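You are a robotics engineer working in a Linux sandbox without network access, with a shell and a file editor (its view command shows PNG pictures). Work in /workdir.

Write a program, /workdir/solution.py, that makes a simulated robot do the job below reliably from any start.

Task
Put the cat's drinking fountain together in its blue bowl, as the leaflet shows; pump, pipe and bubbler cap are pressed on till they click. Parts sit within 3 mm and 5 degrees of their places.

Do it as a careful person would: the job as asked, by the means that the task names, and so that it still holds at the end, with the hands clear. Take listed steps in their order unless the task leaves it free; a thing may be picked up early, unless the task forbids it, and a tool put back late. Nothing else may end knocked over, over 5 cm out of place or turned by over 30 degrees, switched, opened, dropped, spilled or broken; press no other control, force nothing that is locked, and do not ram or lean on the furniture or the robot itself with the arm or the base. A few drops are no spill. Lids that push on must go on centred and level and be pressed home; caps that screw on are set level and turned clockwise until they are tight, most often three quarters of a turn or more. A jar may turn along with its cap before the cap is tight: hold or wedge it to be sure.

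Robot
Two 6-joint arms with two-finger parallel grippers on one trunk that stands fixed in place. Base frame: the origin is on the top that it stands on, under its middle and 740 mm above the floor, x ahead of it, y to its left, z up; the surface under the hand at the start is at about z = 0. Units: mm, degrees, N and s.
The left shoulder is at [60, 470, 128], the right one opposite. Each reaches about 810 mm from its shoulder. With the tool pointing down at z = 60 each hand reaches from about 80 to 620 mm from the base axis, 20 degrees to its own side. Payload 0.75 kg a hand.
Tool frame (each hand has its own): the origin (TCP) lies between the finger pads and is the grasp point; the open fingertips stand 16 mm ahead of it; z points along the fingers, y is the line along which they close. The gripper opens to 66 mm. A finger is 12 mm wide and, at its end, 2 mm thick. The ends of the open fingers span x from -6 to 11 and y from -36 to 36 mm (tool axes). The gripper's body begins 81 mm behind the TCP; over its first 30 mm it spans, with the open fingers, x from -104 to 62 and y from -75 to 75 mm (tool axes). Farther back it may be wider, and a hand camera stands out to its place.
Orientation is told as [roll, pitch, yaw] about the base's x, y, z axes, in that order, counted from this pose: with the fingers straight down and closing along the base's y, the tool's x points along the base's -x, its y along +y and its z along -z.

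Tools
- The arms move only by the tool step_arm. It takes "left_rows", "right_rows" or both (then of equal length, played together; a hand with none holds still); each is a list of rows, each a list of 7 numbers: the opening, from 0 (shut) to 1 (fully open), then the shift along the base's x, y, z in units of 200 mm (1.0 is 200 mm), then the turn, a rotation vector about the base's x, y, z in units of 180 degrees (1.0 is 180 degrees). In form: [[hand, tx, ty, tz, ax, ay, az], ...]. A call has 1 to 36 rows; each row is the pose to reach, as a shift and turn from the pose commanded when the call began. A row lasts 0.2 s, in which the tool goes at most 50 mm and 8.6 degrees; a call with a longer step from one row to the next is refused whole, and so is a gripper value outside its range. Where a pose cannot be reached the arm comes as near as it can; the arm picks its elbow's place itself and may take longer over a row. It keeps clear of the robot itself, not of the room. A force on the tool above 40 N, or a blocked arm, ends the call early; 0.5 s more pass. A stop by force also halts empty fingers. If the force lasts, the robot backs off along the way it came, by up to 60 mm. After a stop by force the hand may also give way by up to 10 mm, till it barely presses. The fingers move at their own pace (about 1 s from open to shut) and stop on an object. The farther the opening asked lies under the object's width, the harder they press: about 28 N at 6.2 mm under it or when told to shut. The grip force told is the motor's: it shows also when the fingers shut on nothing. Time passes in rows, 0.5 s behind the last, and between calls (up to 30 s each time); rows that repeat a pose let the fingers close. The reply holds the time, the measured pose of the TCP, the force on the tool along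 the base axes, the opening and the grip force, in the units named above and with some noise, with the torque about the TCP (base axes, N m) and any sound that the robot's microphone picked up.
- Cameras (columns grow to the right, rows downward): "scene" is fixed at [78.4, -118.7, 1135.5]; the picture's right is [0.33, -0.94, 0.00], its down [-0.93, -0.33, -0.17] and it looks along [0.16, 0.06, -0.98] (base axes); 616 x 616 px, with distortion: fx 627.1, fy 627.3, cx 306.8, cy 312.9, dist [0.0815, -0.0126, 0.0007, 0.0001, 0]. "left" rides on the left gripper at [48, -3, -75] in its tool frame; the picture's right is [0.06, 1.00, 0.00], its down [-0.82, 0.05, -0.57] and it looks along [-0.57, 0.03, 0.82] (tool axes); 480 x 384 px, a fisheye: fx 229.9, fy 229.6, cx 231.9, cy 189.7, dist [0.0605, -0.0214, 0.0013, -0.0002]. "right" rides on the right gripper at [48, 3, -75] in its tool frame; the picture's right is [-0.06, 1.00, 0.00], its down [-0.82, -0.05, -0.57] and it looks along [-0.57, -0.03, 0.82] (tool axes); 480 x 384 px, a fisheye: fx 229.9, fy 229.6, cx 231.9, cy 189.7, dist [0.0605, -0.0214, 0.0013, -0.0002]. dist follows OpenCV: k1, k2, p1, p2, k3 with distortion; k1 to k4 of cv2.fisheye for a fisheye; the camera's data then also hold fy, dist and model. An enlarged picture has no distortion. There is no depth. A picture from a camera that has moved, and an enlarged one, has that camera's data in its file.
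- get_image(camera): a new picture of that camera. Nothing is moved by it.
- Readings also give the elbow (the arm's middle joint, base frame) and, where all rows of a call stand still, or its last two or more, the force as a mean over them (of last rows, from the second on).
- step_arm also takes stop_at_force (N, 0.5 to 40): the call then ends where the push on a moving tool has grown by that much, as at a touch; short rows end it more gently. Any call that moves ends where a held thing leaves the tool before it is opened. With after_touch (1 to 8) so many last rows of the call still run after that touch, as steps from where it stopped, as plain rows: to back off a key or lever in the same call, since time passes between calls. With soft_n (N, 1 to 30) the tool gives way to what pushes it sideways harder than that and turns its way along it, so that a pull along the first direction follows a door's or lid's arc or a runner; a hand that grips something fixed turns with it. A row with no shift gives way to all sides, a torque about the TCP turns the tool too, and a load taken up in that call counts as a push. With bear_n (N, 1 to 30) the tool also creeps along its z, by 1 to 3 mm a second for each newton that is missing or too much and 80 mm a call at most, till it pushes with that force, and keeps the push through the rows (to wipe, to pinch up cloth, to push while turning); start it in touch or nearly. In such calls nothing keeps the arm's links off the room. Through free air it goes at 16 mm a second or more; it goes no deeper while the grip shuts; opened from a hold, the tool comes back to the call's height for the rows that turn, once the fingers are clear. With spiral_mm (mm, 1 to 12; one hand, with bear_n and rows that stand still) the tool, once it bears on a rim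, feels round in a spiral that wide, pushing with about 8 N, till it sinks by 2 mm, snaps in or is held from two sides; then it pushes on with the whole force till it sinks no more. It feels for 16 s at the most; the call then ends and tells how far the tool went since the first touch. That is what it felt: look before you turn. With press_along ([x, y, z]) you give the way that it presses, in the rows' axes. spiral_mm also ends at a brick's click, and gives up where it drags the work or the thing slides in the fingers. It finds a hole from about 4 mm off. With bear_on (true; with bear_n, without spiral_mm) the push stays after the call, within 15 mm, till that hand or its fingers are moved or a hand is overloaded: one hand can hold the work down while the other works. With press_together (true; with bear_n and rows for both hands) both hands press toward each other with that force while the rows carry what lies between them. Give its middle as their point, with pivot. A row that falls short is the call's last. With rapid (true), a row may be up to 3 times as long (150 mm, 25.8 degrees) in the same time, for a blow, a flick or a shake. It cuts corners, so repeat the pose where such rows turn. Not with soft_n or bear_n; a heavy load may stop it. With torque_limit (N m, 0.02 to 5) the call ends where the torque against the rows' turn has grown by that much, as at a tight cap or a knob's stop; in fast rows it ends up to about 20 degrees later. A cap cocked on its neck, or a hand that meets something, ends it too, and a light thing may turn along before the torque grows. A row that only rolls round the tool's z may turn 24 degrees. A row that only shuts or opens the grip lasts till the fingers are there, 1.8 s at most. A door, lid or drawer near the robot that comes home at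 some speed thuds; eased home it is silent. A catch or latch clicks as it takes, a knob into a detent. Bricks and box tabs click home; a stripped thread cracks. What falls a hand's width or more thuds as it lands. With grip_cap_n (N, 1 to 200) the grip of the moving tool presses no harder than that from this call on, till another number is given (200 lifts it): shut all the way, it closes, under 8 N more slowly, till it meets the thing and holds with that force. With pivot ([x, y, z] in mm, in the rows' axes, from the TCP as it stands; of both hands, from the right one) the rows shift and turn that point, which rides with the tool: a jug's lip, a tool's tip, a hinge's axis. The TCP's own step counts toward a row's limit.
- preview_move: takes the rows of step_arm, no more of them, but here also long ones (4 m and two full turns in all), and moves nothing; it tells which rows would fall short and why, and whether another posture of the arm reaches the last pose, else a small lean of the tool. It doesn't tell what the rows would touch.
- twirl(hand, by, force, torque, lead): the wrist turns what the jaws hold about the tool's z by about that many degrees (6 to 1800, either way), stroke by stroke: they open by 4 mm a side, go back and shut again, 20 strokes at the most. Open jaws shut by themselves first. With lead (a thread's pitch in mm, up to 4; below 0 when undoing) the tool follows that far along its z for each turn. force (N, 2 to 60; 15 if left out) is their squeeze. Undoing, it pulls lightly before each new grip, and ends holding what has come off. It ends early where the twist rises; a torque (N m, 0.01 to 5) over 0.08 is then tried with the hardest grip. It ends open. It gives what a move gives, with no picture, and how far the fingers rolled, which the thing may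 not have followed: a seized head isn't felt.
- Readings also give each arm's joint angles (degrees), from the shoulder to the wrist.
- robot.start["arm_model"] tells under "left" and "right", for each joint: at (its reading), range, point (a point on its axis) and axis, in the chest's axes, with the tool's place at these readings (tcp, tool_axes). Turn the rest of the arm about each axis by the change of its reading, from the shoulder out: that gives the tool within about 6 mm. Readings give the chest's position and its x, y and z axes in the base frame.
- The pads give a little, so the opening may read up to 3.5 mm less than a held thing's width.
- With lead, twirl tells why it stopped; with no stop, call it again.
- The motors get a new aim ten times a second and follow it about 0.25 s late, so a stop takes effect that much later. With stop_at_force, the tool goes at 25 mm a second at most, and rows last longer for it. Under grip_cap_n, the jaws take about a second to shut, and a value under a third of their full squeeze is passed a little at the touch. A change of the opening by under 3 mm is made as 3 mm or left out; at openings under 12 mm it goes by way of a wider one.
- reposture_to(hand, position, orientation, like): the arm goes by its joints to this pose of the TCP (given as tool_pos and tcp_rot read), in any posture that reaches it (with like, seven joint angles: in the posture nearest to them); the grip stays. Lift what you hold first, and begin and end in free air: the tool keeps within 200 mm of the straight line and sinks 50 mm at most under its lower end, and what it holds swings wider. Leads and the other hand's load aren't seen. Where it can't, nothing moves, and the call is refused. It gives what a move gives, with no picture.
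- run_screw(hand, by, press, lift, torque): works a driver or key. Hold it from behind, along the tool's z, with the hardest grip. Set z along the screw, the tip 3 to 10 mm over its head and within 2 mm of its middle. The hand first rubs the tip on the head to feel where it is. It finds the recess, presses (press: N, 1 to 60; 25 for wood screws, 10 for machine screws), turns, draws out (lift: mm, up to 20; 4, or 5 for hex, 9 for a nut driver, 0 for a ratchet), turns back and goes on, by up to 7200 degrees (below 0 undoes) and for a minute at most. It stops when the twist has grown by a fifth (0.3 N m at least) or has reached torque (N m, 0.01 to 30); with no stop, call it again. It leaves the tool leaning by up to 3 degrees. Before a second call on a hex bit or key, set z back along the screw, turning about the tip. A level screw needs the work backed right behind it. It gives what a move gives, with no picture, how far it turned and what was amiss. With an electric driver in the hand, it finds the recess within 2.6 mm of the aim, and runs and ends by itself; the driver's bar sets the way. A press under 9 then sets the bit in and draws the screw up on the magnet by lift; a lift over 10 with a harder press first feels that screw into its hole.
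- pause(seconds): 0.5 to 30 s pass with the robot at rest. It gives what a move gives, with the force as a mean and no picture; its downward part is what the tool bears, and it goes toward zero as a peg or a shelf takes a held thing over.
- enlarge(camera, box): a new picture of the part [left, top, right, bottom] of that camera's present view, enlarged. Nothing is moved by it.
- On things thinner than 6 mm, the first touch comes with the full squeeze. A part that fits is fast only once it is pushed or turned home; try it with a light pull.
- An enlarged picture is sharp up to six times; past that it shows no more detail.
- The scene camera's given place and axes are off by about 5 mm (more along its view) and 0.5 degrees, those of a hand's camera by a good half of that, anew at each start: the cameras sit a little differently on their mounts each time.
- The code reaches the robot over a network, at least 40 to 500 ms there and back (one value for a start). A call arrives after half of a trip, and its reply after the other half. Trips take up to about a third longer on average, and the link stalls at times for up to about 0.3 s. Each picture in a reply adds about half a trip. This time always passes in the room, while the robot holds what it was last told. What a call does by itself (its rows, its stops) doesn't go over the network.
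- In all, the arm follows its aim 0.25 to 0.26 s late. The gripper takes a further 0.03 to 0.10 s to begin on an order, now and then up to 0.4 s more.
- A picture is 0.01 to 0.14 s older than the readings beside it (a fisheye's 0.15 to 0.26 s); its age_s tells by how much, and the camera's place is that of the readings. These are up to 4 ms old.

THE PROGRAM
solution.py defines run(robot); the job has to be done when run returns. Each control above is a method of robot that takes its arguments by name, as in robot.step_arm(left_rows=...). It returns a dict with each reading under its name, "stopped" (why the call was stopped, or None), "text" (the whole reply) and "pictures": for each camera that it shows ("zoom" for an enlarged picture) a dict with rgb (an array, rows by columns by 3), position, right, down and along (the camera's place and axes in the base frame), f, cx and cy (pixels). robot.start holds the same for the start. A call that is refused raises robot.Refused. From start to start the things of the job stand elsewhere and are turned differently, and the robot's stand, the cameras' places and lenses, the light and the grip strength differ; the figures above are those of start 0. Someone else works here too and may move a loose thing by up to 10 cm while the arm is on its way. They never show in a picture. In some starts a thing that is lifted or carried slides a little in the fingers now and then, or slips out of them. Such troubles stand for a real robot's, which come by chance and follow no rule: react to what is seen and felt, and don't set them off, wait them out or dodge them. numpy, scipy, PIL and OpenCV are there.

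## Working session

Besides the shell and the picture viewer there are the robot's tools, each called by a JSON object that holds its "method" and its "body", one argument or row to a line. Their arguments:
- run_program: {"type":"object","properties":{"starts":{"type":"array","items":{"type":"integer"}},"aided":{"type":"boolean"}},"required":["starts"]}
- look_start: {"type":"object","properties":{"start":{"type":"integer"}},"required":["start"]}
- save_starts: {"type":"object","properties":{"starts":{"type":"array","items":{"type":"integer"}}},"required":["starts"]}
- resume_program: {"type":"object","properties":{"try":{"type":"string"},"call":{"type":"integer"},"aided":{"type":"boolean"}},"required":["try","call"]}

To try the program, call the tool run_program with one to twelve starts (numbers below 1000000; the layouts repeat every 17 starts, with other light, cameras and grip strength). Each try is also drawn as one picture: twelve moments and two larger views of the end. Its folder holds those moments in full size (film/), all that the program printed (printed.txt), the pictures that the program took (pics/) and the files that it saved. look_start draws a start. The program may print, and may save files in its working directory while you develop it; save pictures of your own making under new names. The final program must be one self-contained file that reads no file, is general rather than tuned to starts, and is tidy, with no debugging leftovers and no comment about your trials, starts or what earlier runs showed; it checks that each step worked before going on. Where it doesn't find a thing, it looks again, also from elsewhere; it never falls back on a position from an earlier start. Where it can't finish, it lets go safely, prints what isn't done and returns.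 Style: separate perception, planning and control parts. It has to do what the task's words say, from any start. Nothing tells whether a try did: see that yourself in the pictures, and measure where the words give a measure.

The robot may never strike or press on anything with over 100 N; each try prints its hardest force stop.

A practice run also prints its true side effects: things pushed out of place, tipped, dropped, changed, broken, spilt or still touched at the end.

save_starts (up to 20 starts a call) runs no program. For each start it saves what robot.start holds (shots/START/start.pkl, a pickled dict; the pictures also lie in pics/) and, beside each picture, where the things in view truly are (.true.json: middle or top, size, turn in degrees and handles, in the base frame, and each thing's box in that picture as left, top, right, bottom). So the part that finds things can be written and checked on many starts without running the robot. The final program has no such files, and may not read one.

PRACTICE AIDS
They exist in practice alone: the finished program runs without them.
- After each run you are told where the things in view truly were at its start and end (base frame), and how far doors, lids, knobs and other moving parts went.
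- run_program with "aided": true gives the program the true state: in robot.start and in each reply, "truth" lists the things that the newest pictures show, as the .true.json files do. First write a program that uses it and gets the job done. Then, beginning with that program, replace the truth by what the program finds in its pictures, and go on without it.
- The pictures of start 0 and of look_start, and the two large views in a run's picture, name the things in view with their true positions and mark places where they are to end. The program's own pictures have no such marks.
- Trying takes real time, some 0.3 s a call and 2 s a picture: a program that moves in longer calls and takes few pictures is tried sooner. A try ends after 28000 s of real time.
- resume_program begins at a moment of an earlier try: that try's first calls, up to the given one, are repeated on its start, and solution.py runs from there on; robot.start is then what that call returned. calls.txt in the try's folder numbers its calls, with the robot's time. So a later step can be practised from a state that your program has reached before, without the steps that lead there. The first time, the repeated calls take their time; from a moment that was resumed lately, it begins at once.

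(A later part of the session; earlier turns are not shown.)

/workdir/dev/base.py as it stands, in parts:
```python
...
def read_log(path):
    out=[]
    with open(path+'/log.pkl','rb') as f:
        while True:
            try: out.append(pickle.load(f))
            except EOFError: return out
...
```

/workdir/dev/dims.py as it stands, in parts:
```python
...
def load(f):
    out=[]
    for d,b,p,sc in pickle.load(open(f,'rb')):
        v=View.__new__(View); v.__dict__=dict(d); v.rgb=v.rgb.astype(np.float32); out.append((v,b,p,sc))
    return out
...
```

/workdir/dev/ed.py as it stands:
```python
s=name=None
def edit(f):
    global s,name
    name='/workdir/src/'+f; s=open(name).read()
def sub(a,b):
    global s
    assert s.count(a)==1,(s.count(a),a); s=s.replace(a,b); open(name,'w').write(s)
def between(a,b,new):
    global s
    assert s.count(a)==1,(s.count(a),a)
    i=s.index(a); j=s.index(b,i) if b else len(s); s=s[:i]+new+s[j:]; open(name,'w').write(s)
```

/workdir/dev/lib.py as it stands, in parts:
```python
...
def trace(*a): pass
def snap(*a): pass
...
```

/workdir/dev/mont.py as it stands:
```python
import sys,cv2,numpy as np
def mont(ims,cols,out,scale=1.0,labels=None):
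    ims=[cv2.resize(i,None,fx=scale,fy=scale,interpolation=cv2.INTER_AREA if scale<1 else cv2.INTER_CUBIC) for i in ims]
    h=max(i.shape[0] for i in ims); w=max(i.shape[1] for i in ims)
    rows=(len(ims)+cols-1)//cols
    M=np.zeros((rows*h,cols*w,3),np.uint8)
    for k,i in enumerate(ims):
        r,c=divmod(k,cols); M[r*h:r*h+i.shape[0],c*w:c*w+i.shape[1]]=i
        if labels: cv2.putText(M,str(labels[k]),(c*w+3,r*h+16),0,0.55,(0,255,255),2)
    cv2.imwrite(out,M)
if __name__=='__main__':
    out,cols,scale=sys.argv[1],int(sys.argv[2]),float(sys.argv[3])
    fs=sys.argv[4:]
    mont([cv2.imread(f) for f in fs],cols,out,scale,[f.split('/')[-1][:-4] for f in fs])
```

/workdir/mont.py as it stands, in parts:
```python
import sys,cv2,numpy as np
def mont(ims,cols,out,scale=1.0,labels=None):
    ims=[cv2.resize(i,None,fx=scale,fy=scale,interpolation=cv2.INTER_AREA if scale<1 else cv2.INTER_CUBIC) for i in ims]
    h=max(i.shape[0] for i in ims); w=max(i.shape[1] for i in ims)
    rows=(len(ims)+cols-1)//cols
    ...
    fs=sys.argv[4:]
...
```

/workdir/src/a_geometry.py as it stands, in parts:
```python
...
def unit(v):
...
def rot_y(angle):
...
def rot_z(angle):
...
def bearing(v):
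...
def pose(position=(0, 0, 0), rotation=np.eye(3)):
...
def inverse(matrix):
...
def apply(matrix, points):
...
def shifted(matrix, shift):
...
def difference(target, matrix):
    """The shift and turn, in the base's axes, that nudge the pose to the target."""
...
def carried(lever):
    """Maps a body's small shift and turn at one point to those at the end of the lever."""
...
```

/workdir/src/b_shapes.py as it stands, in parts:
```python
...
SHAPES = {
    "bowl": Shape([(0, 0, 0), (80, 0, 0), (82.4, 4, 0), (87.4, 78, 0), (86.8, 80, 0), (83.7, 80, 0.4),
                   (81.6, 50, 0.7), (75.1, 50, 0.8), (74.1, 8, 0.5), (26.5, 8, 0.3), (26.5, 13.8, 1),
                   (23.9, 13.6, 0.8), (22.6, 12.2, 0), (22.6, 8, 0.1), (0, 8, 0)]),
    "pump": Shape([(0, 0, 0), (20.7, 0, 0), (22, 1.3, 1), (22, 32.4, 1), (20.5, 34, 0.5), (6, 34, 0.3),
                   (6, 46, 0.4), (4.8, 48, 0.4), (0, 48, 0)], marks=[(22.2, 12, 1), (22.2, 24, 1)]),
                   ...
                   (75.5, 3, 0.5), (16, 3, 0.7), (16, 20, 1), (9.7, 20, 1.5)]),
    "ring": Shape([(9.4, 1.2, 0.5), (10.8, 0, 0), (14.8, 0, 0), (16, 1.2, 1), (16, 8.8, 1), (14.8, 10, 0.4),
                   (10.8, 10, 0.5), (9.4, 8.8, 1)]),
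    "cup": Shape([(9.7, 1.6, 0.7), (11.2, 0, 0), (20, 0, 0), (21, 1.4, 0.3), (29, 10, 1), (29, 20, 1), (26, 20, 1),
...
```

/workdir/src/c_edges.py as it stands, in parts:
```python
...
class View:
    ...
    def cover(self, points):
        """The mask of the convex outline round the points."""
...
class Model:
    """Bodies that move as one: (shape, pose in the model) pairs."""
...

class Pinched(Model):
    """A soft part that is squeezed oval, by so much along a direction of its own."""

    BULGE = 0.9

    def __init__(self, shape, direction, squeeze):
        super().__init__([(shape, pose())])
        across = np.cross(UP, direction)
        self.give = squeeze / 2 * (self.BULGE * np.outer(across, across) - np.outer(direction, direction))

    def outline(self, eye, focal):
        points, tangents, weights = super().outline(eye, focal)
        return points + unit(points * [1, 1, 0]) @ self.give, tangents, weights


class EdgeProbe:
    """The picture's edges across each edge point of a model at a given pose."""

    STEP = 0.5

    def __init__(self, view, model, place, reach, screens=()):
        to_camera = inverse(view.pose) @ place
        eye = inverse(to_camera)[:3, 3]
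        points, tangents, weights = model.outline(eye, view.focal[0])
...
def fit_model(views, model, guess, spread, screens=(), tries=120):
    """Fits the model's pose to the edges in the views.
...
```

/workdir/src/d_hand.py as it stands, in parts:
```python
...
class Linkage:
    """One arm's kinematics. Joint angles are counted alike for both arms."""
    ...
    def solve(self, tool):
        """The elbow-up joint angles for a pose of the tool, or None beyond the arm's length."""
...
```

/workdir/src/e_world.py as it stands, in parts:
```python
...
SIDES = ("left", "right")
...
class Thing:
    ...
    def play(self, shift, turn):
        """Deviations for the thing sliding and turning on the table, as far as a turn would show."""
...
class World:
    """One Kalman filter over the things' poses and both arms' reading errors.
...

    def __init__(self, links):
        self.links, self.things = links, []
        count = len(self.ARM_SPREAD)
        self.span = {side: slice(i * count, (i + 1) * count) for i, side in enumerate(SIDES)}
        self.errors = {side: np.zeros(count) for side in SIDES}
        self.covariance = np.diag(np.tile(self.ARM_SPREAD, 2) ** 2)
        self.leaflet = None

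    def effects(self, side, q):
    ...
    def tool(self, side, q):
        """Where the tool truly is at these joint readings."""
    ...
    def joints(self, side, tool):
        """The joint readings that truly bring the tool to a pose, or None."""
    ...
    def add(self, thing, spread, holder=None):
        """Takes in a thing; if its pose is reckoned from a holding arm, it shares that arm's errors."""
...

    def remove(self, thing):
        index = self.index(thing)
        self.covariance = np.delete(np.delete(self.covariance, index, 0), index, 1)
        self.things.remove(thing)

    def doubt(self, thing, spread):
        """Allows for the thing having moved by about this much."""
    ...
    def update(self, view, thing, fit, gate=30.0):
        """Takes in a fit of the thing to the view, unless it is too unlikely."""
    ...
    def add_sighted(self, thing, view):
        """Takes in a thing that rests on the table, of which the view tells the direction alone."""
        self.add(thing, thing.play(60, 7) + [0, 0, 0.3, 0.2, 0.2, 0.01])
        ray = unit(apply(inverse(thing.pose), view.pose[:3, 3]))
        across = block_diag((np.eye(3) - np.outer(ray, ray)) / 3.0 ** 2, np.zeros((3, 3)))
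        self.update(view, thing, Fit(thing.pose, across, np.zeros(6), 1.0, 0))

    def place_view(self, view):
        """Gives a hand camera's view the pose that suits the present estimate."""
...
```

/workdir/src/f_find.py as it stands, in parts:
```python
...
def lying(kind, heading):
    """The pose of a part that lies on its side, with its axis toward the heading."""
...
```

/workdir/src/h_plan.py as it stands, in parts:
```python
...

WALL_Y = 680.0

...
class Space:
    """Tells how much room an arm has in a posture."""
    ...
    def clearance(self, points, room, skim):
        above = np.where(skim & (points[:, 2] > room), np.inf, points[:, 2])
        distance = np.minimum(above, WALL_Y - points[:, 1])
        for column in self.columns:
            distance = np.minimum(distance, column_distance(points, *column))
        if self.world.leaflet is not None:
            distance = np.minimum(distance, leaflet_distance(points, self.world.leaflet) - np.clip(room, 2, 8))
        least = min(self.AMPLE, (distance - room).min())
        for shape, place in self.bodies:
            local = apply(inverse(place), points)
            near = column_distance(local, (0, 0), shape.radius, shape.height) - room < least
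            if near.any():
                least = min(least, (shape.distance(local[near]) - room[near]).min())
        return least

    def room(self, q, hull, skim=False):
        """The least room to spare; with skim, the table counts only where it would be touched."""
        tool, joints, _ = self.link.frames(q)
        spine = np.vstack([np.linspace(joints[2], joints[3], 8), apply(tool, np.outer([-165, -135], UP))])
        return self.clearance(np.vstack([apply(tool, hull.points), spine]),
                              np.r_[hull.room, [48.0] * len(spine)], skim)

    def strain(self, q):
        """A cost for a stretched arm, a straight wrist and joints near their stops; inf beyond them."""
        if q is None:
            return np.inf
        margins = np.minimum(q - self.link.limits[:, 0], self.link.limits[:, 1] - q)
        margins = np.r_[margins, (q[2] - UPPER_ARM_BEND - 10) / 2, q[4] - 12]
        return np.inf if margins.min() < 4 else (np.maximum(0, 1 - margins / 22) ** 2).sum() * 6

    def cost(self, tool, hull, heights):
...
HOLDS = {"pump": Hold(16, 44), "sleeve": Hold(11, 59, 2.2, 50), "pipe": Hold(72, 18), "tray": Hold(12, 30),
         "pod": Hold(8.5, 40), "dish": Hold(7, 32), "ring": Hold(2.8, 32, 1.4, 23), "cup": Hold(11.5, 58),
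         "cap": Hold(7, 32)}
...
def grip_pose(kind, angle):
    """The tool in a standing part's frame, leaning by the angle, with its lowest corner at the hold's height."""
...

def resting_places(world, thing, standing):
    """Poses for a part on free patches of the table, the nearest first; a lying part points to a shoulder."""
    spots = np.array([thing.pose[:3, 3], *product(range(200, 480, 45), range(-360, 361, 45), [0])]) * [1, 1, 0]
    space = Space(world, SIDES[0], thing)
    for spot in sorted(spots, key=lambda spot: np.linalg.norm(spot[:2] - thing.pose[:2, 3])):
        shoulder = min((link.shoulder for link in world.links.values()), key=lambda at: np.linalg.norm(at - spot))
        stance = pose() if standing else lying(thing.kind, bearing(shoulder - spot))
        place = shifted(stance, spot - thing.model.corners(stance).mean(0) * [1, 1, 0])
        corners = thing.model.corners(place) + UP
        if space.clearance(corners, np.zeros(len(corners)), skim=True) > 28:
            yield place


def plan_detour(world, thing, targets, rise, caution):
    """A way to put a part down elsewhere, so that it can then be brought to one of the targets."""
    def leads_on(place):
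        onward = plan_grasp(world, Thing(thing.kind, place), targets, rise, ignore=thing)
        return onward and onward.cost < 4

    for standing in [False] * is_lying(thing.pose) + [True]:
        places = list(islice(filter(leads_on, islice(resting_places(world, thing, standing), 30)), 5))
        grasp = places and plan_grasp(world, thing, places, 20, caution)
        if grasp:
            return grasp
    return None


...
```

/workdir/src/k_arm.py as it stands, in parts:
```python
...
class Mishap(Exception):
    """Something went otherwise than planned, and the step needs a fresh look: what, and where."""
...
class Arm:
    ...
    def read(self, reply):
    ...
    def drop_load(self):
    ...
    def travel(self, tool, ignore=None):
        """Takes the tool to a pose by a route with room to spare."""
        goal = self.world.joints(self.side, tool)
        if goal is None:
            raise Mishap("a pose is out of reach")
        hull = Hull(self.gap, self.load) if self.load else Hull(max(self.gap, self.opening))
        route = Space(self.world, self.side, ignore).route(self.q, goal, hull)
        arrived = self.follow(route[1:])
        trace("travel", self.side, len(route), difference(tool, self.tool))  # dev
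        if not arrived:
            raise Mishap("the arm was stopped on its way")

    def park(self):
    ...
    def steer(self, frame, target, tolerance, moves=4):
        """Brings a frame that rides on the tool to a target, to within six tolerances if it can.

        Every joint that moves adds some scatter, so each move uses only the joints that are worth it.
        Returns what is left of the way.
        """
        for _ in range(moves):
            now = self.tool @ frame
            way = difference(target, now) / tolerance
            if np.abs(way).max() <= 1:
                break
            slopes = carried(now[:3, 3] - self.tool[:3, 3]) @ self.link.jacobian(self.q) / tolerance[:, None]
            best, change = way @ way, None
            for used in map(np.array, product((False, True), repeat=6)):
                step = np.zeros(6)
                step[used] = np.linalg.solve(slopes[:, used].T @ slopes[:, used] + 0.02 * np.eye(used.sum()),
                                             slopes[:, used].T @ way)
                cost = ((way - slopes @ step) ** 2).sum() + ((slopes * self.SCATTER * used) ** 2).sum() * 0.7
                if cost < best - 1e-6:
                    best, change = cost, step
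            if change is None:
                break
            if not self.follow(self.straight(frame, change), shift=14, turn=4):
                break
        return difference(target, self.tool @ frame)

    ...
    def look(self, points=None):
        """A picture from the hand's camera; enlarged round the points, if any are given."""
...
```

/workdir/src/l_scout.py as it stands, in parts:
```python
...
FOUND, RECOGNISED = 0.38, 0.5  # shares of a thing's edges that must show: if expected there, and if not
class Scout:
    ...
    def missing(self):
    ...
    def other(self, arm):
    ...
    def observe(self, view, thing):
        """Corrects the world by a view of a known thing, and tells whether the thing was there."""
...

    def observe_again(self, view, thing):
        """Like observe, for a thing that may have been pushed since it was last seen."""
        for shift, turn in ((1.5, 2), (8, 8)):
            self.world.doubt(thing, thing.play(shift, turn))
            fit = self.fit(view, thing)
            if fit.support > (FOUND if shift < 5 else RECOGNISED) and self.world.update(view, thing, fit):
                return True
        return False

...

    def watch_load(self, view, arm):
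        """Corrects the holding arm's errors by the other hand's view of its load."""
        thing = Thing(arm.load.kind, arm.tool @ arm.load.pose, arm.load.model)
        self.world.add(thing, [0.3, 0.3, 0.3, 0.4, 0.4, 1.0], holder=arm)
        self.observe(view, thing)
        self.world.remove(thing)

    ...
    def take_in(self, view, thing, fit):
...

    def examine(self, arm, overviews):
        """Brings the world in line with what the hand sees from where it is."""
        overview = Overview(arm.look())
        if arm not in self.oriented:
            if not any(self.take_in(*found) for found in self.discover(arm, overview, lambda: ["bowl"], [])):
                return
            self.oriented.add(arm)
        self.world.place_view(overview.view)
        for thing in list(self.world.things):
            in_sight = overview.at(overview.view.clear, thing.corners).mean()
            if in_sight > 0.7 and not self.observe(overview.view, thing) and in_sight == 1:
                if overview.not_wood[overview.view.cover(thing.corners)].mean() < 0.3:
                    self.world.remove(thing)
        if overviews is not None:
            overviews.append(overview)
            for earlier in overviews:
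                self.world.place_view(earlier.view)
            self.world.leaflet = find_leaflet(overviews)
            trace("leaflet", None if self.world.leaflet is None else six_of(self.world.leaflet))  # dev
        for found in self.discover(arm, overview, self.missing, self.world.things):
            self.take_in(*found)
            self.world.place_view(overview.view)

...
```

View /workdir/tmp/a.png

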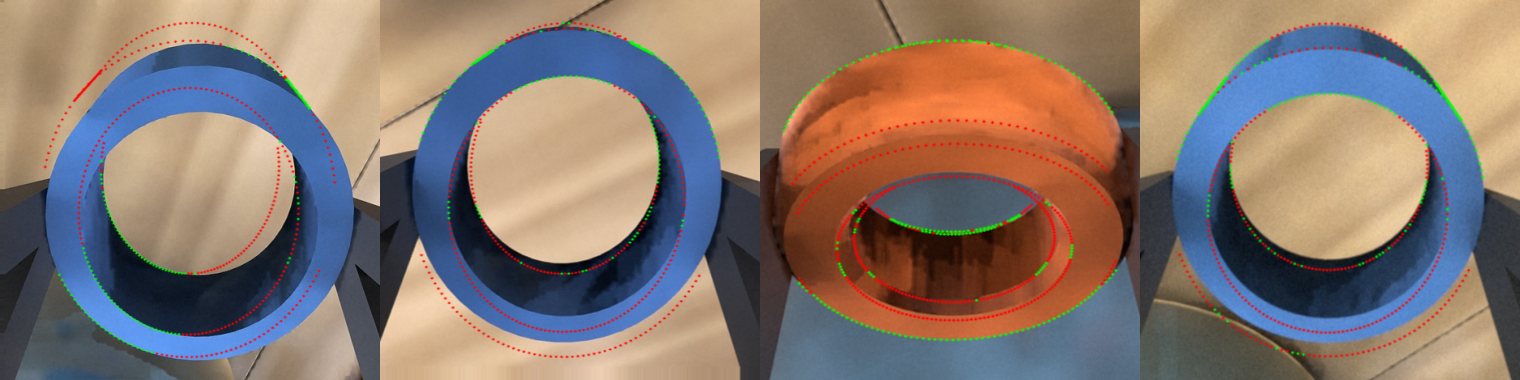

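```bash
cd /workdir/dev; cat lib.py | head -70; cat snaps.py; python snaps.py 015_start50 500 149 150 151
```

```text
import glob as _g
for _f in sorted(_g.glob('/workdir/src/[a-z]_*.py')): exec(compile("\n".join("" if l.endswith("# final") else l for l in open(_f).read().split("\n")),_f,"exec"))
import pickle, json, sys
from mont import mont
from base import read_log, Log, plots
np.set_printoptions(linewidth=200,suppress=True,precision=2)
def draw(view,items,scale=2,crop=None,screens=()):
    im=cv2.resize(np.clip(view.rgb[...,::-1]*min(3,230/np.percentile(view.rgb,99)),0,255).astype(np.uint8),None,fx=scale,fy=scale,interpolation=cv2.INTER_CUBIC)
    pts=[]
    for k,(model,place) in enumerate(items):
        pr=EdgeProbe(view,model,place,3,[it for j,it in enumerate(items) if j!=k and isinstance(it[0],Model)]+list(screens))
        if not pr.count: continue
        b,t=pr.attraction(0.7); b=b[:,len(pr.offsets)//2]; pts.append(pr.pixels)
        for (u,v),w in zip(pr.pixels,b):
            cv2.circle(im,(int(((u+.5)*scale-.5)*16),int(((v+.5)*scale-.5)*16)),14,(0,255,0) if w>0.35 else (0,0,255),-1,cv2.LINE_AA,4)
    if crop and pts:
        p=np.vstack(pts); c=(p.min(0)+p.max(0))/2*scale; h=np.ptp(p,axis=0).max()*scale*0.55+8
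        im=cv2.resize(cv2.getRectSubPix(im,(int(2*h),int(2*h)),tuple(map(float,c))),(crop,crop),interpolation=cv2.INTER_AREA)
    return im
def short(t): return t['name'].split()[-1]
def true_pose(t):
    n=short(t); c=np.array(t['centre'],float)
    if n=='pipe':
        R=rot_z(t['yaw'])@rot_y(t['tilt']); return pose([c[0],c[1],10.4]-R[:,2]*45,R)
    return pose([c[0],c[1],0],rot_z(t['yaw']))
def read_pose(r,s): return pose(r[s+'_tool_pos'],Rotation.from_euler('xyz',r[s+'_tcp_rot'],degrees=True).as_matrix()@TOOL_DOWN)
def truth_all(i):
    o={}
    for c in('scene','left','right'):
        for t in json.load(open(f'/workdir/shots/{i}/pics/000_{c}.true.json'))['things']:
            if short(t) in SHAPES or short(t)=='leaflet': o[(short(t),tuple(t['centre']))]=dict(t,yaw=t['yaw']+30*(short(t)=='tray'))
    return list(o.values())
def trace(*a): pass
def snap(*a): pass
def truth(*a): pass
def extra(*a): pass
import sys,cv2,glob
from mont import mont
run=glob.glob(f'/workdir/runs/{sys.argv[1]}*')[0]; size=int(sys.argv[2]); ims=[cv2.resize(cv2.imread(f'{run}/snap/{int(n):03d}.jpg'),(size,size),interpolation=cv2.INTER_AREA) for n in sys.argv[3:]]
mont(ims,min(4,len(ims)),'/workdir/tmp/a.png')
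```

View /workdir/tmp/a.png

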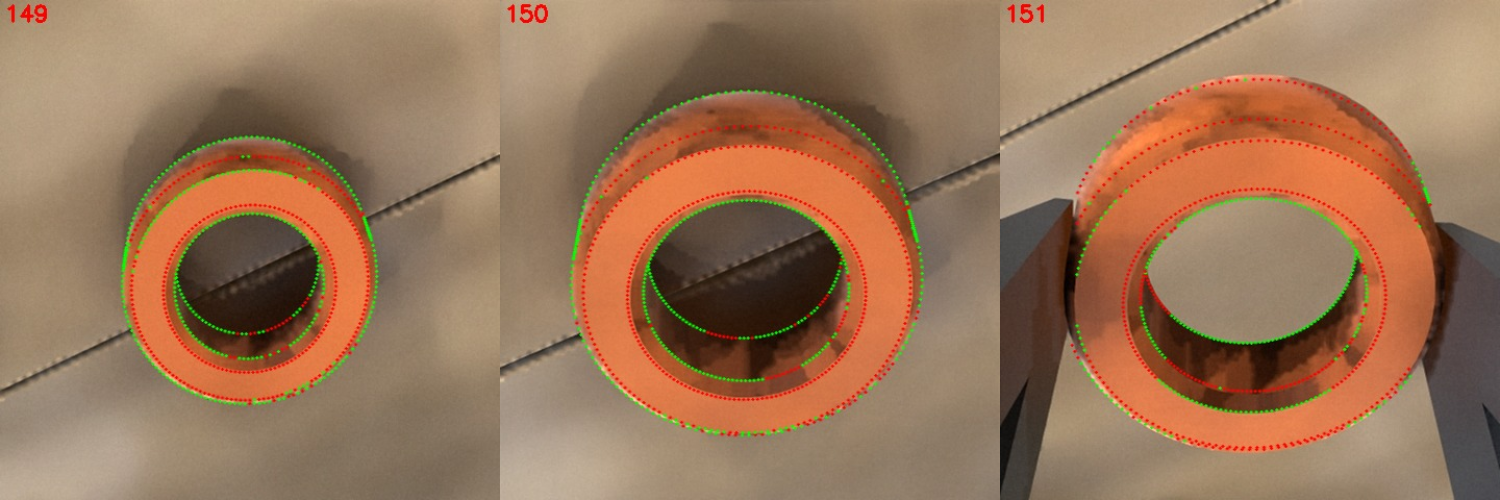

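```bash
cd /workdir/dev; export OMP_NUM_THREADS=1; cat > t22.py <<'E'
from lib import *
import glob
class F:
    def enlarge(s,**k): return s.r
data=[]
for d in sorted(glob.glob('/workdir/runs/01[45]_*')):
    L=read_log(d); S=L[0][2]; f=F(); f.start=S; w=World({s:Linkage(S['arm_model'][s],np.array(S['chest position'])) for s in SIDES}); arms={}
    for i,e in enumerate(L):
        if e[0]!='enlarge' or L[i-1][0]!='step_arm' or i<5: continue
        s=e[1]['camera']; r=L[i-1][2]; g=r[s+'_finger_gap']; k=L[i-1][1].get(s+'_rows')
        if not k or len(k)<4 or k[-1][3]<0.22 or abs(k[-1][1])+abs(k[-1][2])>0.06: continue
        o=k[-1][0]*66; kind='ring' if 29<o<31 else 'sleeve' if 54.5<o<57 else None
        if not kind: continue
        a=arms.setdefault(s,None) or Arm(f,s,w,Counter()); arms[s]=a; a.read(r); f.r=e[2]; v=a.look(np.array([[0,0,0.]]))
        tr=[l.split() for l in open(d+'/trace.txt') if l.startswith('===== '+kind)][0]
        data.append((d[-2:],kind,g,r[s+'_gripper_force'],v,inverse(grip_pose(kind,float(tr[3])))))
pickle.dump(data,open('soft.pkl','wb'))
E
python t22.py; cat > t23.py <<'E'
from lib import *
data=pickle.load(open('soft.pkl','rb'))
class Sc(Model):
    def __init__(s,shape,direction,sy,sx,sz):
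        Model.__init__(s,[(shape,pose())]); ac=np.cross(UP,direction)
        s.m=np.eye(3)+sy*np.outer(direction,direction)+sx*np.outer(ac,ac)+sz*np.outer(UP,UP)
    def outline(s,eye,focal):
        p,t,w=Model.outline(s,np.linalg.solve(s.m,eye),focal); return p@s.m,unit(t@s.m),w
for n,kind,g,fo,v,P in data:
    out=[]
    for sq in (0,1,2,3,4,5,6):
        m=Sc(SHAPES[kind],P[1,:3],-sq/HOLDS[kind].width,0,0)
        ft=fit_model([v],m,v.tool@P,[2,2,2,3,3,1],tries=200); dd=(inverse(P)@inverse(v.tool)@ft.pose)[:3,3]
        out.append('%.2f %4.1f %4.1f'%(ft.support,dd[0],dd[2]))
    print(n,kind[:4],'%.1f'%(HOLDS[kind].width-g),fo,*out,sep=' | ')
E
python t23.py | sort -k3,3
```

```text
36 | ring | 1.6 | 0.9 | 0.36  0.9  2.4 | 0.41 -0.9  3.7 | 0.34 -1.8  4.4 | 0.26 -1.2  4.0 | 0.22 -1.7  4.3 | 0.19 -1.3  4.0 | 0.17 -1.9  4.4
40 | ring | 3.0 | 2.1 | 0.25  0.2 -1.2 | 0.36  0.3 -1.3 | 0.42 -1.1  0.8 | 0.28 -1.7  1.6 | 0.24 -1.1  0.7 | 0.22 -2.0  1.9 | 0.20 -3.2  3.4
41 | ring | 2.4 | 3.0 | 0.27 -0.4 -0.3 | 0.39  0.8 -2.3 | 0.51 -0.7  0.5 | 0.35 -1.7  2.2 | 0.26 -1.1  1.3 | 0.21 -1.2  1.3 | 0.22 -0.6 -0.2
45 | ring | 2.8 | 2.7 | 0.28  1.0 -1.4 | 0.37  1.9 -2.9 | 0.48  0.7 -0.7 | 0.32  0.3 -0.1 | 0.26  0.5 -0.4 | 0.25  0.6 -1.0 | 0.23 -1.6  2.5
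47 | ring | 2.8 | 2.1 | 0.30  0.9 -2.0 | 0.34  0.6 -1.8 | 0.50 -0.3 -0.6 | 0.35 -1.1  0.3 | 0.28 -1.1  0.1 | 0.26 -2.1  1.1 | 0.22 -2.5  1.3
48 | ring | 2.6 | 2.8 | 0.30  0.9 -1.4 | 0.34  0.6 -1.2 | 0.50  0.3 -0.3 | 0.33 -0.4  0.7 | 0.26  0.5 -0.7 | 0.24 -0.8  1.4 | 0.22 -1.7  2.7
49 | ring | 2.7 | 2.6 | 0.23  0.9 -0.0 | 0.30  1.3 -0.4 | 0.44 -0.2  1.3 | 0.29 -0.8  2.0 | 0.23 -1.0  2.1 | 0.20 -1.5  2.4 | 0.18 -2.4  3.3
50 | ring | 1.8 | 1.3 | 0.33  1.4 -1.3 | 0.48 -0.2  1.0 | 0.34 -1.3  2.5 | 0.29 -0.2  1.7 | 0.22 -0.1  0.8 | 0.21 -0.3  0.8 | 0.18 -1.0  1.9
52 | ring | 2.6 | 3.2 | 0.25  3.0 -0.1 | 0.32  1.5  1.7 | 0.47  1.3  2.0 | 0.34  0.2  3.1 | 0.27  0.2  3.1 | 0.20  1.5  1.5 | 0.19 -0.0  3.2
35 | slee | 5.2 | 0.9 | 0.36  0.3  0.5 | 0.41  0.3  0.2 | 0.54  0.8 -0.5 | 0.81  0.3  0.2 | 0.64 -0.1  0.9 | 0.45  0.2  0.5 | 0.38  0.3  0.2
36 | slee | 3.6 | 1.0 | 0.43  0.9  0.8 | 0.48  1.0  0.5 | 0.57  1.2 -0.1 | 0.85  1.2  0.1 | 0.65  0.8  0.8 | 0.46  0.8  0.8 | 0.40  0.9  0.4
40 | slee | 2.5 | 0.4 | 0.46  2.4 -11.3 | 0.67  2.0 -10.7 | 0.72  1.5 -9.8 | 0.47  0.9 -8.4 | 0.38 -1.0 -7.1 | 0.32 -0.7 -5.4 | 0.33 -0.3  2.1
41 | slee | 3.9 | 1.2 | 0.37  0.3 -0.1 | 0.44 -0.1  0.2 | 0.63  0.5 -0.6 | 0.80 -0.1  0.2 | 0.51 -0.6  1.0 | 0.43 -0.0  0.1 | 0.37  0.1 -0.2
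44 | slee | 2.8 | 0.5 | 0.34  1.9 -0.6 | 0.44  3.0 -2.2 | 0.65  2.2 -0.9 | 0.73  1.5 -0.1 | 0.47  0.5  0.9 | 0.40 -0.9  2.2 | 0.34 -2.2  3.4
45 | slee | 4.6 | 0.7 | 0.37  0.5 -1.6 | 0.41  0.4 -1.7 | 0.52  0.9 -2.5 | 0.74  0.4 -1.7 | 0.58 -0.1 -1.0 | 0.43 -1.5  0.2 | 0.36  0.3 -1.7
46 | slee | 3.8 | 0.6 | 0.36 -0.2  1.1 | 0.41 -0.3  1.3 | 0.49  0.3  0.3 | 0.73 -0.1  0.9 | 0.67 -0.5  1.5 | 0.46 -1.7  2.7 | 0.38 -0.3  1.1
47 | slee | 4.2 | 1.1 | 0.37  1.4  1.2 | 0.40  1.3  1.2 | 0.47  2.2 -0.4 | 0.68  1.6  0.7 | 0.79  1.0  1.5 | 0.52  0.3  2.3 | 0.40  1.0  1.4
48 | slee | 3.7 | 1.4 | 0.38  0.5 -0.8 | 0.45  0.3 -0.6 | 0.62  0.6 -0.8 | 0.78  0.2 -0.2 | 0.52 -0.2  0.4 | 0.41  0.1 -0.1 | 0.36  0.1 -0.2
49 | slee | 3.3 | 0.1 | 0.06  1.2  1.0 | 0.06  2.1  0.4 | 0.06  3.7 -0.7 | 0.06  1.7  1.4 | 0.06  0.7  1.8 | 0.06  2.0  1.5 | 0.06 -1.3 -2.3
49 | slee | 3.8 | 0.7 | 0.46  2.4 -0.6 | 0.66  1.7  0.4 | 0.72  1.0  1.1 | 0.49  0.2  2.0 | 0.38 -1.2  3.1 | 0.30  1.0  1.0 | 0.27  0.8  1.2
50 | slee | 3.1 | 0.6 | 0.38  0.4 -0.3 | 0.45  2.6 -2.6 | 0.63  1.0 -1.2 | 0.82  0.4 -0.4 | 0.52  0.2 -0.0 | 0.41  0.4 -0.4 | 0.35  0.6 -0.8
52 | slee | 5.2 | 0.9 | 0.36  1.0 -1.7 | 0.40  0.9 -1.7 | 0.56  1.4 -2.4 | 0.68  0.7 -1.5 | 0.49  0.2 -0.6 | 0.38 -1.2  0.6 | 0.33  0.7 -1.5
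```

```bash
cd /workdir/dev; export OMP_NUM_THREADS=1; cat > t24.py <<'E'
exec(open('t23.py').read().split('for n,kind')[0])
for n,kind,g,fo,v,P in data:
    out=[]
    for kx,kz in ((0,0),(0.25,0),(0.5,0),(0.25,0.25),(0.5,0.5)):
        best=None
        for sq in np.arange(0.5,4.1,0.25):
            e=sq/HOLDS[kind].width
            m=Sc(SHAPES[kind],P[1,:3],-e,kx*e,kz*e)
            ft=fit_model([v],m,v.tool@P,[2,2,2,3,3,1],tries=80); dd=(inverse(P)@inverse(v.tool)@ft.pose)[:3,3]
            if best is None or ft.support>best[0]: best=(ft.support,sq,dd[0],dd[2])
        out.append('%.2f s%.2f %4.1f %4.1f'%best)
    print(n,kind[:4],'%.1f'%(HOLDS[kind].width-g),*out,sep=' | ')
E
time python t24.py | sort -k3,3
```

```text
36 | ring | 1.6 | 0.44 s0.50  0.2  2.9 | 0.44 s0.50  0.3  2.9 | 0.43 s0.50  0.3  2.8 | 0.44 s0.50  0.3  2.8 | 0.43 s0.50  0.5  2.6
40 | ring | 3.0 | 0.43 s1.75 -0.8  0.4 | 0.44 s1.50 -0.4 -0.4 | 0.44 s1.25  0.0 -1.0 | 0.43 s1.50 -0.3 -0.5 | 0.43 s1.25  0.1 -1.2
41 | ring | 2.4 | 0.54 s2.25 -0.9  0.8 | 0.53 s1.75 -0.3 -0.5 | 0.52 s1.50  0.1 -1.3 | 0.54 s1.75 -0.2 -0.6 | 0.54 s1.50  0.2 -1.5
45 | ring | 2.8 | 0.48 s2.00  0.7 -0.7 | 0.47 s1.75  1.1 -1.6 | 0.47 s1.50  1.5 -2.3 | 0.47 s1.50  1.3 -1.9 | 0.47 s1.25  1.7 -2.6
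47 | ring | 2.8 | 0.50 s2.00 -0.3 -0.6 | 0.49 s1.75  0.2 -1.3 | 0.47 s1.50  0.7 -1.9 | 0.49 s1.50  0.6 -1.7 | 0.49 s1.25  1.1 -2.4
48 | ring | 2.6 | 0.50 s2.00  0.3 -0.3 | 0.49 s1.75  0.7 -1.1 | 0.49 s1.50  1.0 -1.8 | 0.50 s1.50  0.9 -1.5 | 0.50 s1.25  1.2 -2.3
49 | ring | 2.7 | 0.44 s2.00 -0.2  1.3 | 0.42 s1.50  0.5  0.4 | 0.42 s1.50  0.8  0.1 | 0.44 s1.50  0.7  0.2 | 0.44 s1.25  1.2 -0.4
50 | ring | 1.8 | 0.50 s1.25 -0.4  1.3 | 0.50 s1.00 -0.0  0.7 | 0.49 s0.75  0.3  0.3 | 0.50 s1.00  0.0  0.6 | 0.50 s0.75  0.4  0.1
52 | ring | 2.6 | 0.47 s2.00  1.3  2.0 | 0.45 s1.75  1.8  1.3 | 0.43 s1.50  2.3  0.7 | 0.46 s1.75  2.0  1.0 | 0.46 s1.50  2.6  0.3
35 | slee | 5.2 | 0.84 s3.25  0.2  0.4 | 0.88 s2.75  0.6 -0.4 | 0.88 s2.25  0.9 -1.0 | 0.83 s2.50  0.7 -0.8 | 0.84 s2.25  1.0 -1.5
36 | slee | 3.6 | 0.85 s3.00  1.2  0.1 | 0.88 s2.75  1.2 -0.4 | 0.91 s2.25  1.4 -1.0 | 0.86 s2.50  1.5 -1.0 | 0.85 s2.00  1.8 -1.7
40 | slee | 2.5 | 0.74 s1.75  1.6 -10.0 | 0.77 s1.50  1.8 -10.5 | 0.79 s1.25  2.0 -10.8 | 0.73 s1.50  1.8 -10.6 | 0.73 s1.25  2.0 -11.1
41 | slee | 3.9 | 0.80 s3.00 -0.1  0.2 | 0.85 s2.50  0.3 -0.5 | 0.86 s2.00  0.6 -1.2 | 0.79 s2.50  0.3 -0.8 | 0.79 s2.00  0.7 -1.6
44 | slee | 2.8 | 0.78 s2.75  1.6 -0.3 | 0.79 s2.25  2.1 -0.9 | 0.78 s2.00  2.4 -1.4 | 0.78 s2.25  2.2 -1.2 | 0.78 s1.75  2.6 -1.9
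45 | slee | 4.6 | 0.76 s3.25  0.2 -1.6 | 0.81 s2.75  0.7 -2.3 | 0.82 s2.25  1.0 -3.0 | 0.75 s2.50  0.8 -2.7 | 0.76 s2.25  1.1 -3.4
46 | slee | 3.8 | 0.77 s3.50 -0.3  1.2 | 0.83 s2.75  0.2  0.3 | 0.84 s2.50  0.4 -0.3 | 0.77 s2.75  0.2 -0.0 | 0.77 s2.25  0.6 -0.8
47 | slee | 4.2 | 0.80 s3.75  1.1  1.3 | 0.83 s3.25  1.6  0.5 | 0.83 s2.75  2.0 -0.1 | 0.80 s3.00  1.8  0.0 | 0.80 s2.50  2.2 -0.8
48 | slee | 3.7 | 0.78 s3.00  0.2 -0.2 | 0.83 s2.50  0.5 -0.9 | 0.84 s2.00  0.8 -1.4 | 0.77 s2.25  0.6 -1.2 | 0.78 s2.00  0.9 -1.9
49 | slee | 3.3 | 0.06 s3.75  2.6  0.7 | 0.07 s3.75 -2.4  3.3 | 0.07 s2.75 -1.9  2.6 | 0.07 s4.00 -2.2  2.7 | 0.07 s3.25 -2.0  2.3
49 | slee | 3.8 | 0.75 s1.75  1.2  0.9 | 0.75 s1.50  1.4  0.6 | 0.75 s1.25  1.6  0.3 | 0.74 s1.50  1.5  0.4 | 0.74 s1.25  1.7  0.0
50 | slee | 3.1 | 0.82 s3.00  0.4 -0.4 | 0.87 s2.50  0.9 -1.2 | 0.87 s2.00  1.2 -1.8 | 0.81 s2.50  0.9 -1.5 | 0.82 s2.00  1.3 -2.2
52 | slee | 5.2 | 0.68 s3.00  0.7 -1.5 | 0.72 s2.50  1.2 -2.3 | 0.73 s2.25  1.5 -2.8 | 0.68 s2.50  1.2 -2.5 | 0.68 s2.00  1.6 -3.3
real	7m18.961s
user	7m14.988s
sys	0m7.566s
```

```bash
cd /workdir; for d in runs/01[45]_*; do echo $d; sed -e 's/\[ */[/g; s/  */ /g; s/\. / /g; s/\.\]/]/g' $d/trace.txt | awk '/===== /{k=$2} (k=="ring"||k=="sleeve") && /^(entered|tamped)/{print "  ",k,$0} k=="ring"&&/truth/&&!t++{print $0}' | cut -c1-150; done
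```

```text
runs/014_start35
   sleeve entered [-0.4 0.3 -1.3 1.4 -1.6 -3 ] [0.5, -0.4, 1.8] 53.8
   sleeve tamped [-0.5 1.1 -2.5 -1.1 -0.3 -0.6] 50.5 [0.0, -1.4, 1.3]
runs/014_start36
   sleeve entered [-1.1 1.1 -2.2 -0.4 -1.7 -7.5] [-0.4, 1.1, 4.3] 55.9
   sleeve tamped [0.1 -1.2 0.9 -0.4 -0.3 0.4] 49.9 [-2.0, 2.8, 2.8]
 truth [('bowl', [369.0, 63.0, 40.0], 0, [0.0, 80.0]), ('ring', [369.0, 63.0, 140.0], 2, [135.0, 146.0])]
   ring entered [0.6 -0.2 -1.3 2.1 -1.4 -3.7] [-6.6, -9.1, -3.2] 30.7
   ring tamped [-1 -2 -1.6 -0.4 0.1 -2.3] 22.9 [1.0, 0.6, 2.9]
runs/014_start40
   sleeve entered [0.2 -0.2 0.2 -0.7 -0.4 0.9] [-0.3, -0.7, 2.8] 56.5
   sleeve tamped [0.4 1.4 2.2 -0.6 -0.5 0.4] 49.7 [-0.5, 3.5, 1.5]
 truth [('bowl', [344.0, 57.0, 40.0], 0, [0.0, 80.0]), ('ring', [343.0, 57.0, 142.0], 2, [136.0, 148.0])]
   ring entered [-0.7 0.2 -1.8 -0.3 -0.7 0.7] [-1.2, 2.1, 1.9] 29.0
   ring tamped [0.7 -0.3 -4.3 0.3 -0.4 0.7] 22.7 [3.5, -4.5, 0.2]
runs/014_start41
   sleeve entered [-0.1 0.4 -1.5 -2.2 -1.5 -3.6] [-2.1, 2.3, 1.1] 55.3
   sleeve tamped [-0 -0.9 0.7 -0 -0.1 -0.1] 50.0 [1.2, -0.1, 1.6]
 truth [('bowl', [305.0, 80.0, 40.0], 0, [0.0, 80.0]), ('ring', [306.0, 82.0, 143.0], 2, [138.0, 149.0])]
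   ring entered [0.5 0.6 -3.6 -0.9 -0.3 -0.4] [-2.2, 1.8, 1.5] 30.4
   ring tamped [0.4 -1.3 -0.1 0.3 0.8 -0.1] 22.8 [2.6, -3.7, 2.0]
runs/015_start44
   sleeve entered [0.5 -0.5 0.3 -1.8 -1.6 3.3] [-3.0, 4.2, 1.2] 57.1
   sleeve tamped [-0.8 -2 2.6 -0 -0.6 1.2] 49.9 [1.1, -0.5, 2.5]
runs/015_start45
   sleeve entered [-0.7 0.5 -0.5 0.4 -0.5 -1.9] [-3.6, 5.7, -0.5] 54.2
   sleeve tamped [-0.4 0.4 -1.2 0.1 -0.9 -1.1] 49.8 [-1.9, 3.8, 0.5]
 truth [('bowl', [248.0, 80.0, 40.0], 0, [0.0, 80.0]), ('ring', [247.0, 80.0, 142.0], 2, [136.0, 148.0])]
   ring entered [0.1 -1.7 -1.9 -1.8 -1.8 3.2] [-0.9, 1.8, 2.2] 28.9
   ring tamped [0.4 1.4 -1.4 0.5 -0.8 0.3] 22.6 [-0.1, -1.1, 2.5]
runs/015_start46
   sleeve entered [-0.6 1.7 -0.8 0.1 0.6 2.2] [-1.3, 4.9, 1.1] 55.4
   sleeve tamped [-2.5 1.5 -4.8 -0.2 1.1 0.9] 49.9 [-2.2, 2.6, 0.2]
runs/015_start47
   sleeve entered [0.5 0.1 1.7 -1 -1.2 0.7] [0.5, -0.4, 1.5] 57.0
   sleeve tamped [-0.2 -0 -3.2 -0.5 -0.6 1.2] 50.0 [-0.1, 0.0, 1.6]
 truth [('bowl', [361.0, -11.0, 40.0], 0, [0.0, 80.0]), ('ring', [360.0, -10.0, 143.0], 2, [137.0, 149.0])]
   ring entered [0.6 -0 1.7 -1.6 -0.9 2.1] [-3.5, 5.7, -1.7] 30.3
   ring tamped [1.4 0 1.8 0.2 -0.2 0.8] 23.3 [3.5, -5.2, 1.7]
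runs/015_start48
   sleeve entered [0.4 -0.2 0.2 -1.4 -1 -1.3] [-1.4, 2.5, 1.7] 55.6
   sleeve tamped [-0.3 0.6 -1.7 0.5 0 -0.3] 50.0 [0.7, -1.3, 2.3]
 truth [('bowl', [305.0, 80.0, 40.0], 0, [0.0, 80.0]), ('ring', [305.0, 82.0, 143.0], 3, [137.0, 150.0])]
   ring entered [1 -0.1 0.1 -2.7 -1.7 -2.3] [-2.9, 3.4, -1.2] 29.7
   ring tamped [0.7 0.3 -2.2 -0.2 0.1 -0.2] 22.8 [0.6, -0.5, 1.9]
runs/015_start49
   sleeve entered [0.2 -0.9 0.5 -1.3 -1.4 0.9] [-0.3, 0.3, 1.0] 55.2
   sleeve tamped [-0.1 0.6 -0.5 -0.8 -1.2 1 ] 49.6 [-2.5, 3.8, -0.8]
 truth [('bowl', [347.0, 24.0, 40.0], 0, [0.0, 80.0]), ('ring', [346.0, 25.0, 143.0], 2, [137.0, 149.0])]
   ring entered [-0 1 -3.6 -0.7 -1 4 ] [1.2, -0.1, 3.3] 29.3
   ring tamped [-1.2 1 -4.1 0.9 0 2.2] 22.7 [1.7, -3.0, 2.0]
runs/015_start50
   sleeve entered [0 0.3 -0.2 -0.7 -0.9 -1.4] [-2.6, 4.0, 0.0] 56.6
   sleeve tamped [-1.2 1.7 -5 -0.5 -0.7 -1.4] 50.0 [-1.4, 0.9, 1.3]
 truth [('bowl', [319.0, 40.0, 40.0], 0, [0.0, 80.0]), ('ring', [318.0, 42.0, 143.0], 3, [137.0, 150.0])]
   ring entered [0.6 -1.4 -3.6 -1.5 -1.6 -1.7] [-0.6, -1.6, 2.4] 30.2
   ring tamped [-2.1 4.1 -30.3 3 1 -0.3] 23.4 [-1.6, 2.8, 28.9]
runs/015_start52
   sleeve entered [0.2 -0.7 1.2 0.2 -1 -1.2] [-1.2, 3.5, 1.3] 54.6
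   sleeve tamped [-0.6 -0.9 -0.1 -0 -0.9 -0.6] 50.1 [-2.7, 3.7, 0.9]
 truth [('bowl', [300.0, 40.0, 40.0], 0, [0.0, 80.0]), ('ring', [300.0, 41.0, 143.0], 1, [138.0, 148.0])]
   ring entered [-0.2 1.9 -1.4 -0.9 -1.1 0.6] [0.2, -0.7, 2.1] 29.7
   ring tamped [-0.2 -0.6 -0.1 0.3 -0.1 1 ] 22.4 [1.1, -0.1, 1.6]
```

```bash
cd /workdir/dev; cat > e1.py <<'E'
from ed import *
edit('b_shapes.py')
sub('''(16, 1.2, 1), (16, 8.8, 1), (14.8, 10, 0.4),
                   (10.8, 10, 0.5), (9.4, 8.8, 1)]),''','''(16, 1.2, 1), (16, 8.8, 0.1), (14.8, 10, 0.3),
                   (10.8, 10, 0.3), (9.4, 8.8, 0.5)]),''')
edit('c_edges.py')
between('class Pinched(Model):','class EdgeProbe','''class Pinched(Model):
    """A soft part that is squeezed oval, by so much along a direction of its own."""

    def __init__(self, shape, direction, squeeze):
        super().__init__([(shape, pose())])
        across, strain = np.cross(UP, direction), squeeze / (2 * shape.radius)
        self.stretch = np.eye(3) + strain * (0.3 * np.outer(across, across) - np.outer(direction, direction))

    def outline(self, eye, focal):
        points, tangents, weights = super().outline(np.linalg.solve(self.stretch, eye), focal)
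        return points @ self.stretch, unit(tangents @ self.stretch), weights


''')
edit('e_world.py')
sub('''        self.leaflet = None
''','''        self.leaflet, self.blocked = None, {side: [] for side in SIDES}
''')
sub('''    def remove(self, thing):''','''    def add_resting(self, thing):
        """Takes in a thing that rests on the table, about at its pose."""
        self.add(thing, thing.play(4, 5) + self.TABLE_PLAY)

    def remove(self, thing):''')
sub('''thing.play(60, 7) + [0, 0, 0.3, 0.2, 0.2, 0.01])''','''thing.play(60, 7) + self.TABLE_PLAY)''')
sub('''
    def __init__(self, links):''','''    TABLE_PLAY = np.array([0, 0, 0.3, 0.2, 0.2, 0.01])

    def __init__(self, links):''')
edit('h_plan.py')
sub('WALL_Y = 680.0','WALL_Y = 615.0')
sub('WALL_Y - points[:, 1]','WALL_Y - np.abs(points[:, 1])')
sub('''        spine = np.vstack([np.linspace(joints[2], joints[3], 8), apply(tool, np.outer([-165, -135], UP))])
''','''        bend = joints[0] + (rot_z(q[0]) @ rot_y(q[1]))[:, 2] * self.link.upper
        spine = np.vstack([bend, np.linspace(joints[2], joints[3], 8), apply(tool, np.outer([-165, -135], UP))])
''')
sub('''        """A cost for a stretched arm, a straight wrist and joints near their stops; inf beyond them."""''',
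'''        """A cost for a stretched or once blocked arm, a straight wrist and joints near their stops; inf beyond."""''')
sub('''        return np.inf if margins.min() < 4 else (np.maximum(0, 1 - margins / 22) ** 2).sum() * 6
''','''        blocked = any(np.abs(q - posture).max() < 12 for posture in self.world.blocked[self.side])
        return np.inf if margins.min() < 4 else (np.maximum(0, 1 - margins / 22) ** 2).sum() * 6 + 20 * blocked
''')
between('def resting_places','def plan_detour','''def resting_places(world, thing, standing):
    """Poses for a part on free patches of the table, roomy and near ones first; a lying part points to a shoulder."""
    here = thing.corners.mean(0) * [1, 1, 0]
    spots = np.array([here, *product(range(200, 480, 45), range(-360, 361, 45), [0])])
    space, options = Space(world, SIDES[0], thing), []
    for spot in spots:
        shoulder = min((link.shoulder for link in world.links.values()), key=lambda at: np.linalg.norm(at - spot))
        stance = pose() if standing else lying(thing.kind, bearing(shoulder - spot))
        place = shifted(stance, spot - thing.model.corners(stance).mean(0) * [1, 1, 0])
        corners = thing.model.corners(place) + UP
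        room = space.clearance(corners, np.zeros(len(corners)), skim=True)
        if room > 4:
            options.append((np.linalg.norm(spot - here) + 30 * max(0, 28 - room), place))
    return [place for _, place in sorted(options, key=lambda option: option[0])]


''')
sub('''islice(filter(leads_on, islice(resting_places(world, thing, standing), 30)), 5)''','''islice(filter(leads_on, resting_places(world, thing, standing)[:30]), 5)''')
edit('k_arm.py')
sub('''        if not arrived:
            raise Mishap("the arm was stopped on its way")
''','''        if not arrived or np.linalg.norm(difference(tool, self.tool)[:3]) > 14:
            self.world.blocked[self.side].append(goal)
            raise Mishap("the arm was held up on its way")
''')
sub('''        Returns what is left of the way.
        """
        for _ in range(moves):
            now = self.tool @ frame
            way = difference(target, now) / tolerance
            if np.abs(way).max() <= 1:
                break
''','''        A move that falls far short has met something, and is the last. Returns what is left of the way.
        """
        for move in range(moves):
            now = self.tool @ frame
            way = difference(target, now) / tolerance
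            if np.abs(way).max() <= 1 or move and np.linalg.norm((way * tolerance)[:3]) > 9:
                break
''')
edit('l_scout.py')
between('    def observe_again','    def watch_load','''    def observe_again(self, view, thing, enough=FOUND):
        """Like observe, for a thing that may have been pushed since it was last seen."""
        for shift, turn, needed in ((1.5, 2, enough), (8, 8, RECOGNISED)):
            self.world.doubt(thing, thing.play(shift, turn))
            fit = self.fit(view, thing)
            if fit.support > needed and self.world.update(view, thing, fit):
                return True
        return False

    def check_load(self, arm, view):
        """Measures how the held part sits in the fingers. Tells whether that could be made out."""
        load, hold = arm.load, HOLDS[arm.load.kind]
        screens = [(thing.model, thing.pose) for thing in self.world.things if thing is self.fountain]

        def fit_at(place, shift, turn, squeeze=hold.pinch, tries=150):
            model = Pinched(SHAPES[load.kind], unit(place[1, :3] * [1, 1, 0]), squeeze) if hold.soft else load.model
            rows = np.kron(np.eye(2), place[:3, :3].T) @ carried(place[:3, 3] - PINCH_POINT[:3, 3])
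            rows = rows * [shift, 0.3 + shift / 2, shift, 0.8 + turn / 2, turn, 0.8 + turn / 2]
            return fit_model([view], model, view.tool @ place, rows @ rows.T, screens, tries)

        fit, wider = fit_at(load.pose, 0.8, 1.6), [fit_at(load.pose, 4, 6)]
        if fit.count < 60:
            return True
        if max(fit.support, wider[0].support) < RECOGNISED and not hold.soft:
            wider += [fit_at(PINCH_POINT @ pose(rotation=rot_y(pivot)) @ inverse(PINCH_POINT) @ load.pose, 3, 4)
                      for pivot in range(-40, 41, 8)]
        best = max(wider, key=lambda option: option.support * (option.count > fit.count / 2))
        if best.support > max(fit.support + 0.08, FOUND * (not hold.soft)):
            fit = best
        if hold.soft:
            fits = [fit_at(inverse(view.tool) @ fit.pose, 1.5, 1.6, share * hold.pinch, tries=30)
                    for share in (0.35, 0.7, 1.0, 1.25, 1.5)]
            trace("squeeze", ["%.2f" % f.support for f in fits])  # dev
            fit = max(fits, key=lambda option: option.support)
        snap(view, [(load.model, fit.pose)], screens)  # dev
        trace("load", load.kind, "%.2f %.2f" % (fit.support, best.support), len(wider), fit.count, difference(fit.pose, view.tool @ load.pose), arm.gap)  # dev
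        if hold.soft and fit.support < 0.2:
            arm.drop_load()
        if not hold.soft and fit.support < FOUND:
            return False
        load.pose = inverse(view.tool) @ fit.pose
        return True

''')
between('''        for thing in list(self.world.things):
            in_sight''','''        if overviews is not None:''','''        doubtful = self.recheck(overview)
''')
sub('''            self.take_in(*found)
            self.world.place_view(overview.view)
''','''            self.take_in(*found)
            self.world.place_view(overview.view)
        for thing in doubtful:
            gaps = [np.linalg.norm(other.corners.mean(0) - thing.corners.mean(0)) for other in self.world.things]
            if self.missing()[thing.kind] and min(gaps, default=np.inf) > 30:
                self.world.add_resting(thing)
''')
sub('''    def examine(self, arm, overviews):''','''    def recheck(self, overview):
        """Drops the things that don't show where they should. Returns those of them that may be there after all."""
        doubtful = []
        for thing in list(self.world.things):
            in_sight = overview.at(overview.view.clear, thing.corners).mean()
            if in_sight > 0.7 and not self.observe(overview.view, thing):
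                self.world.remove(thing)
                if in_sight < 1 or overview.not_wood[overview.view.cover(thing.corners)].mean() > 0.3:
                    doubtful.append(thing)
        return doubtful

    def examine(self, arm, overviews):''')
E
python e1.py
```

```text
(no output)
```

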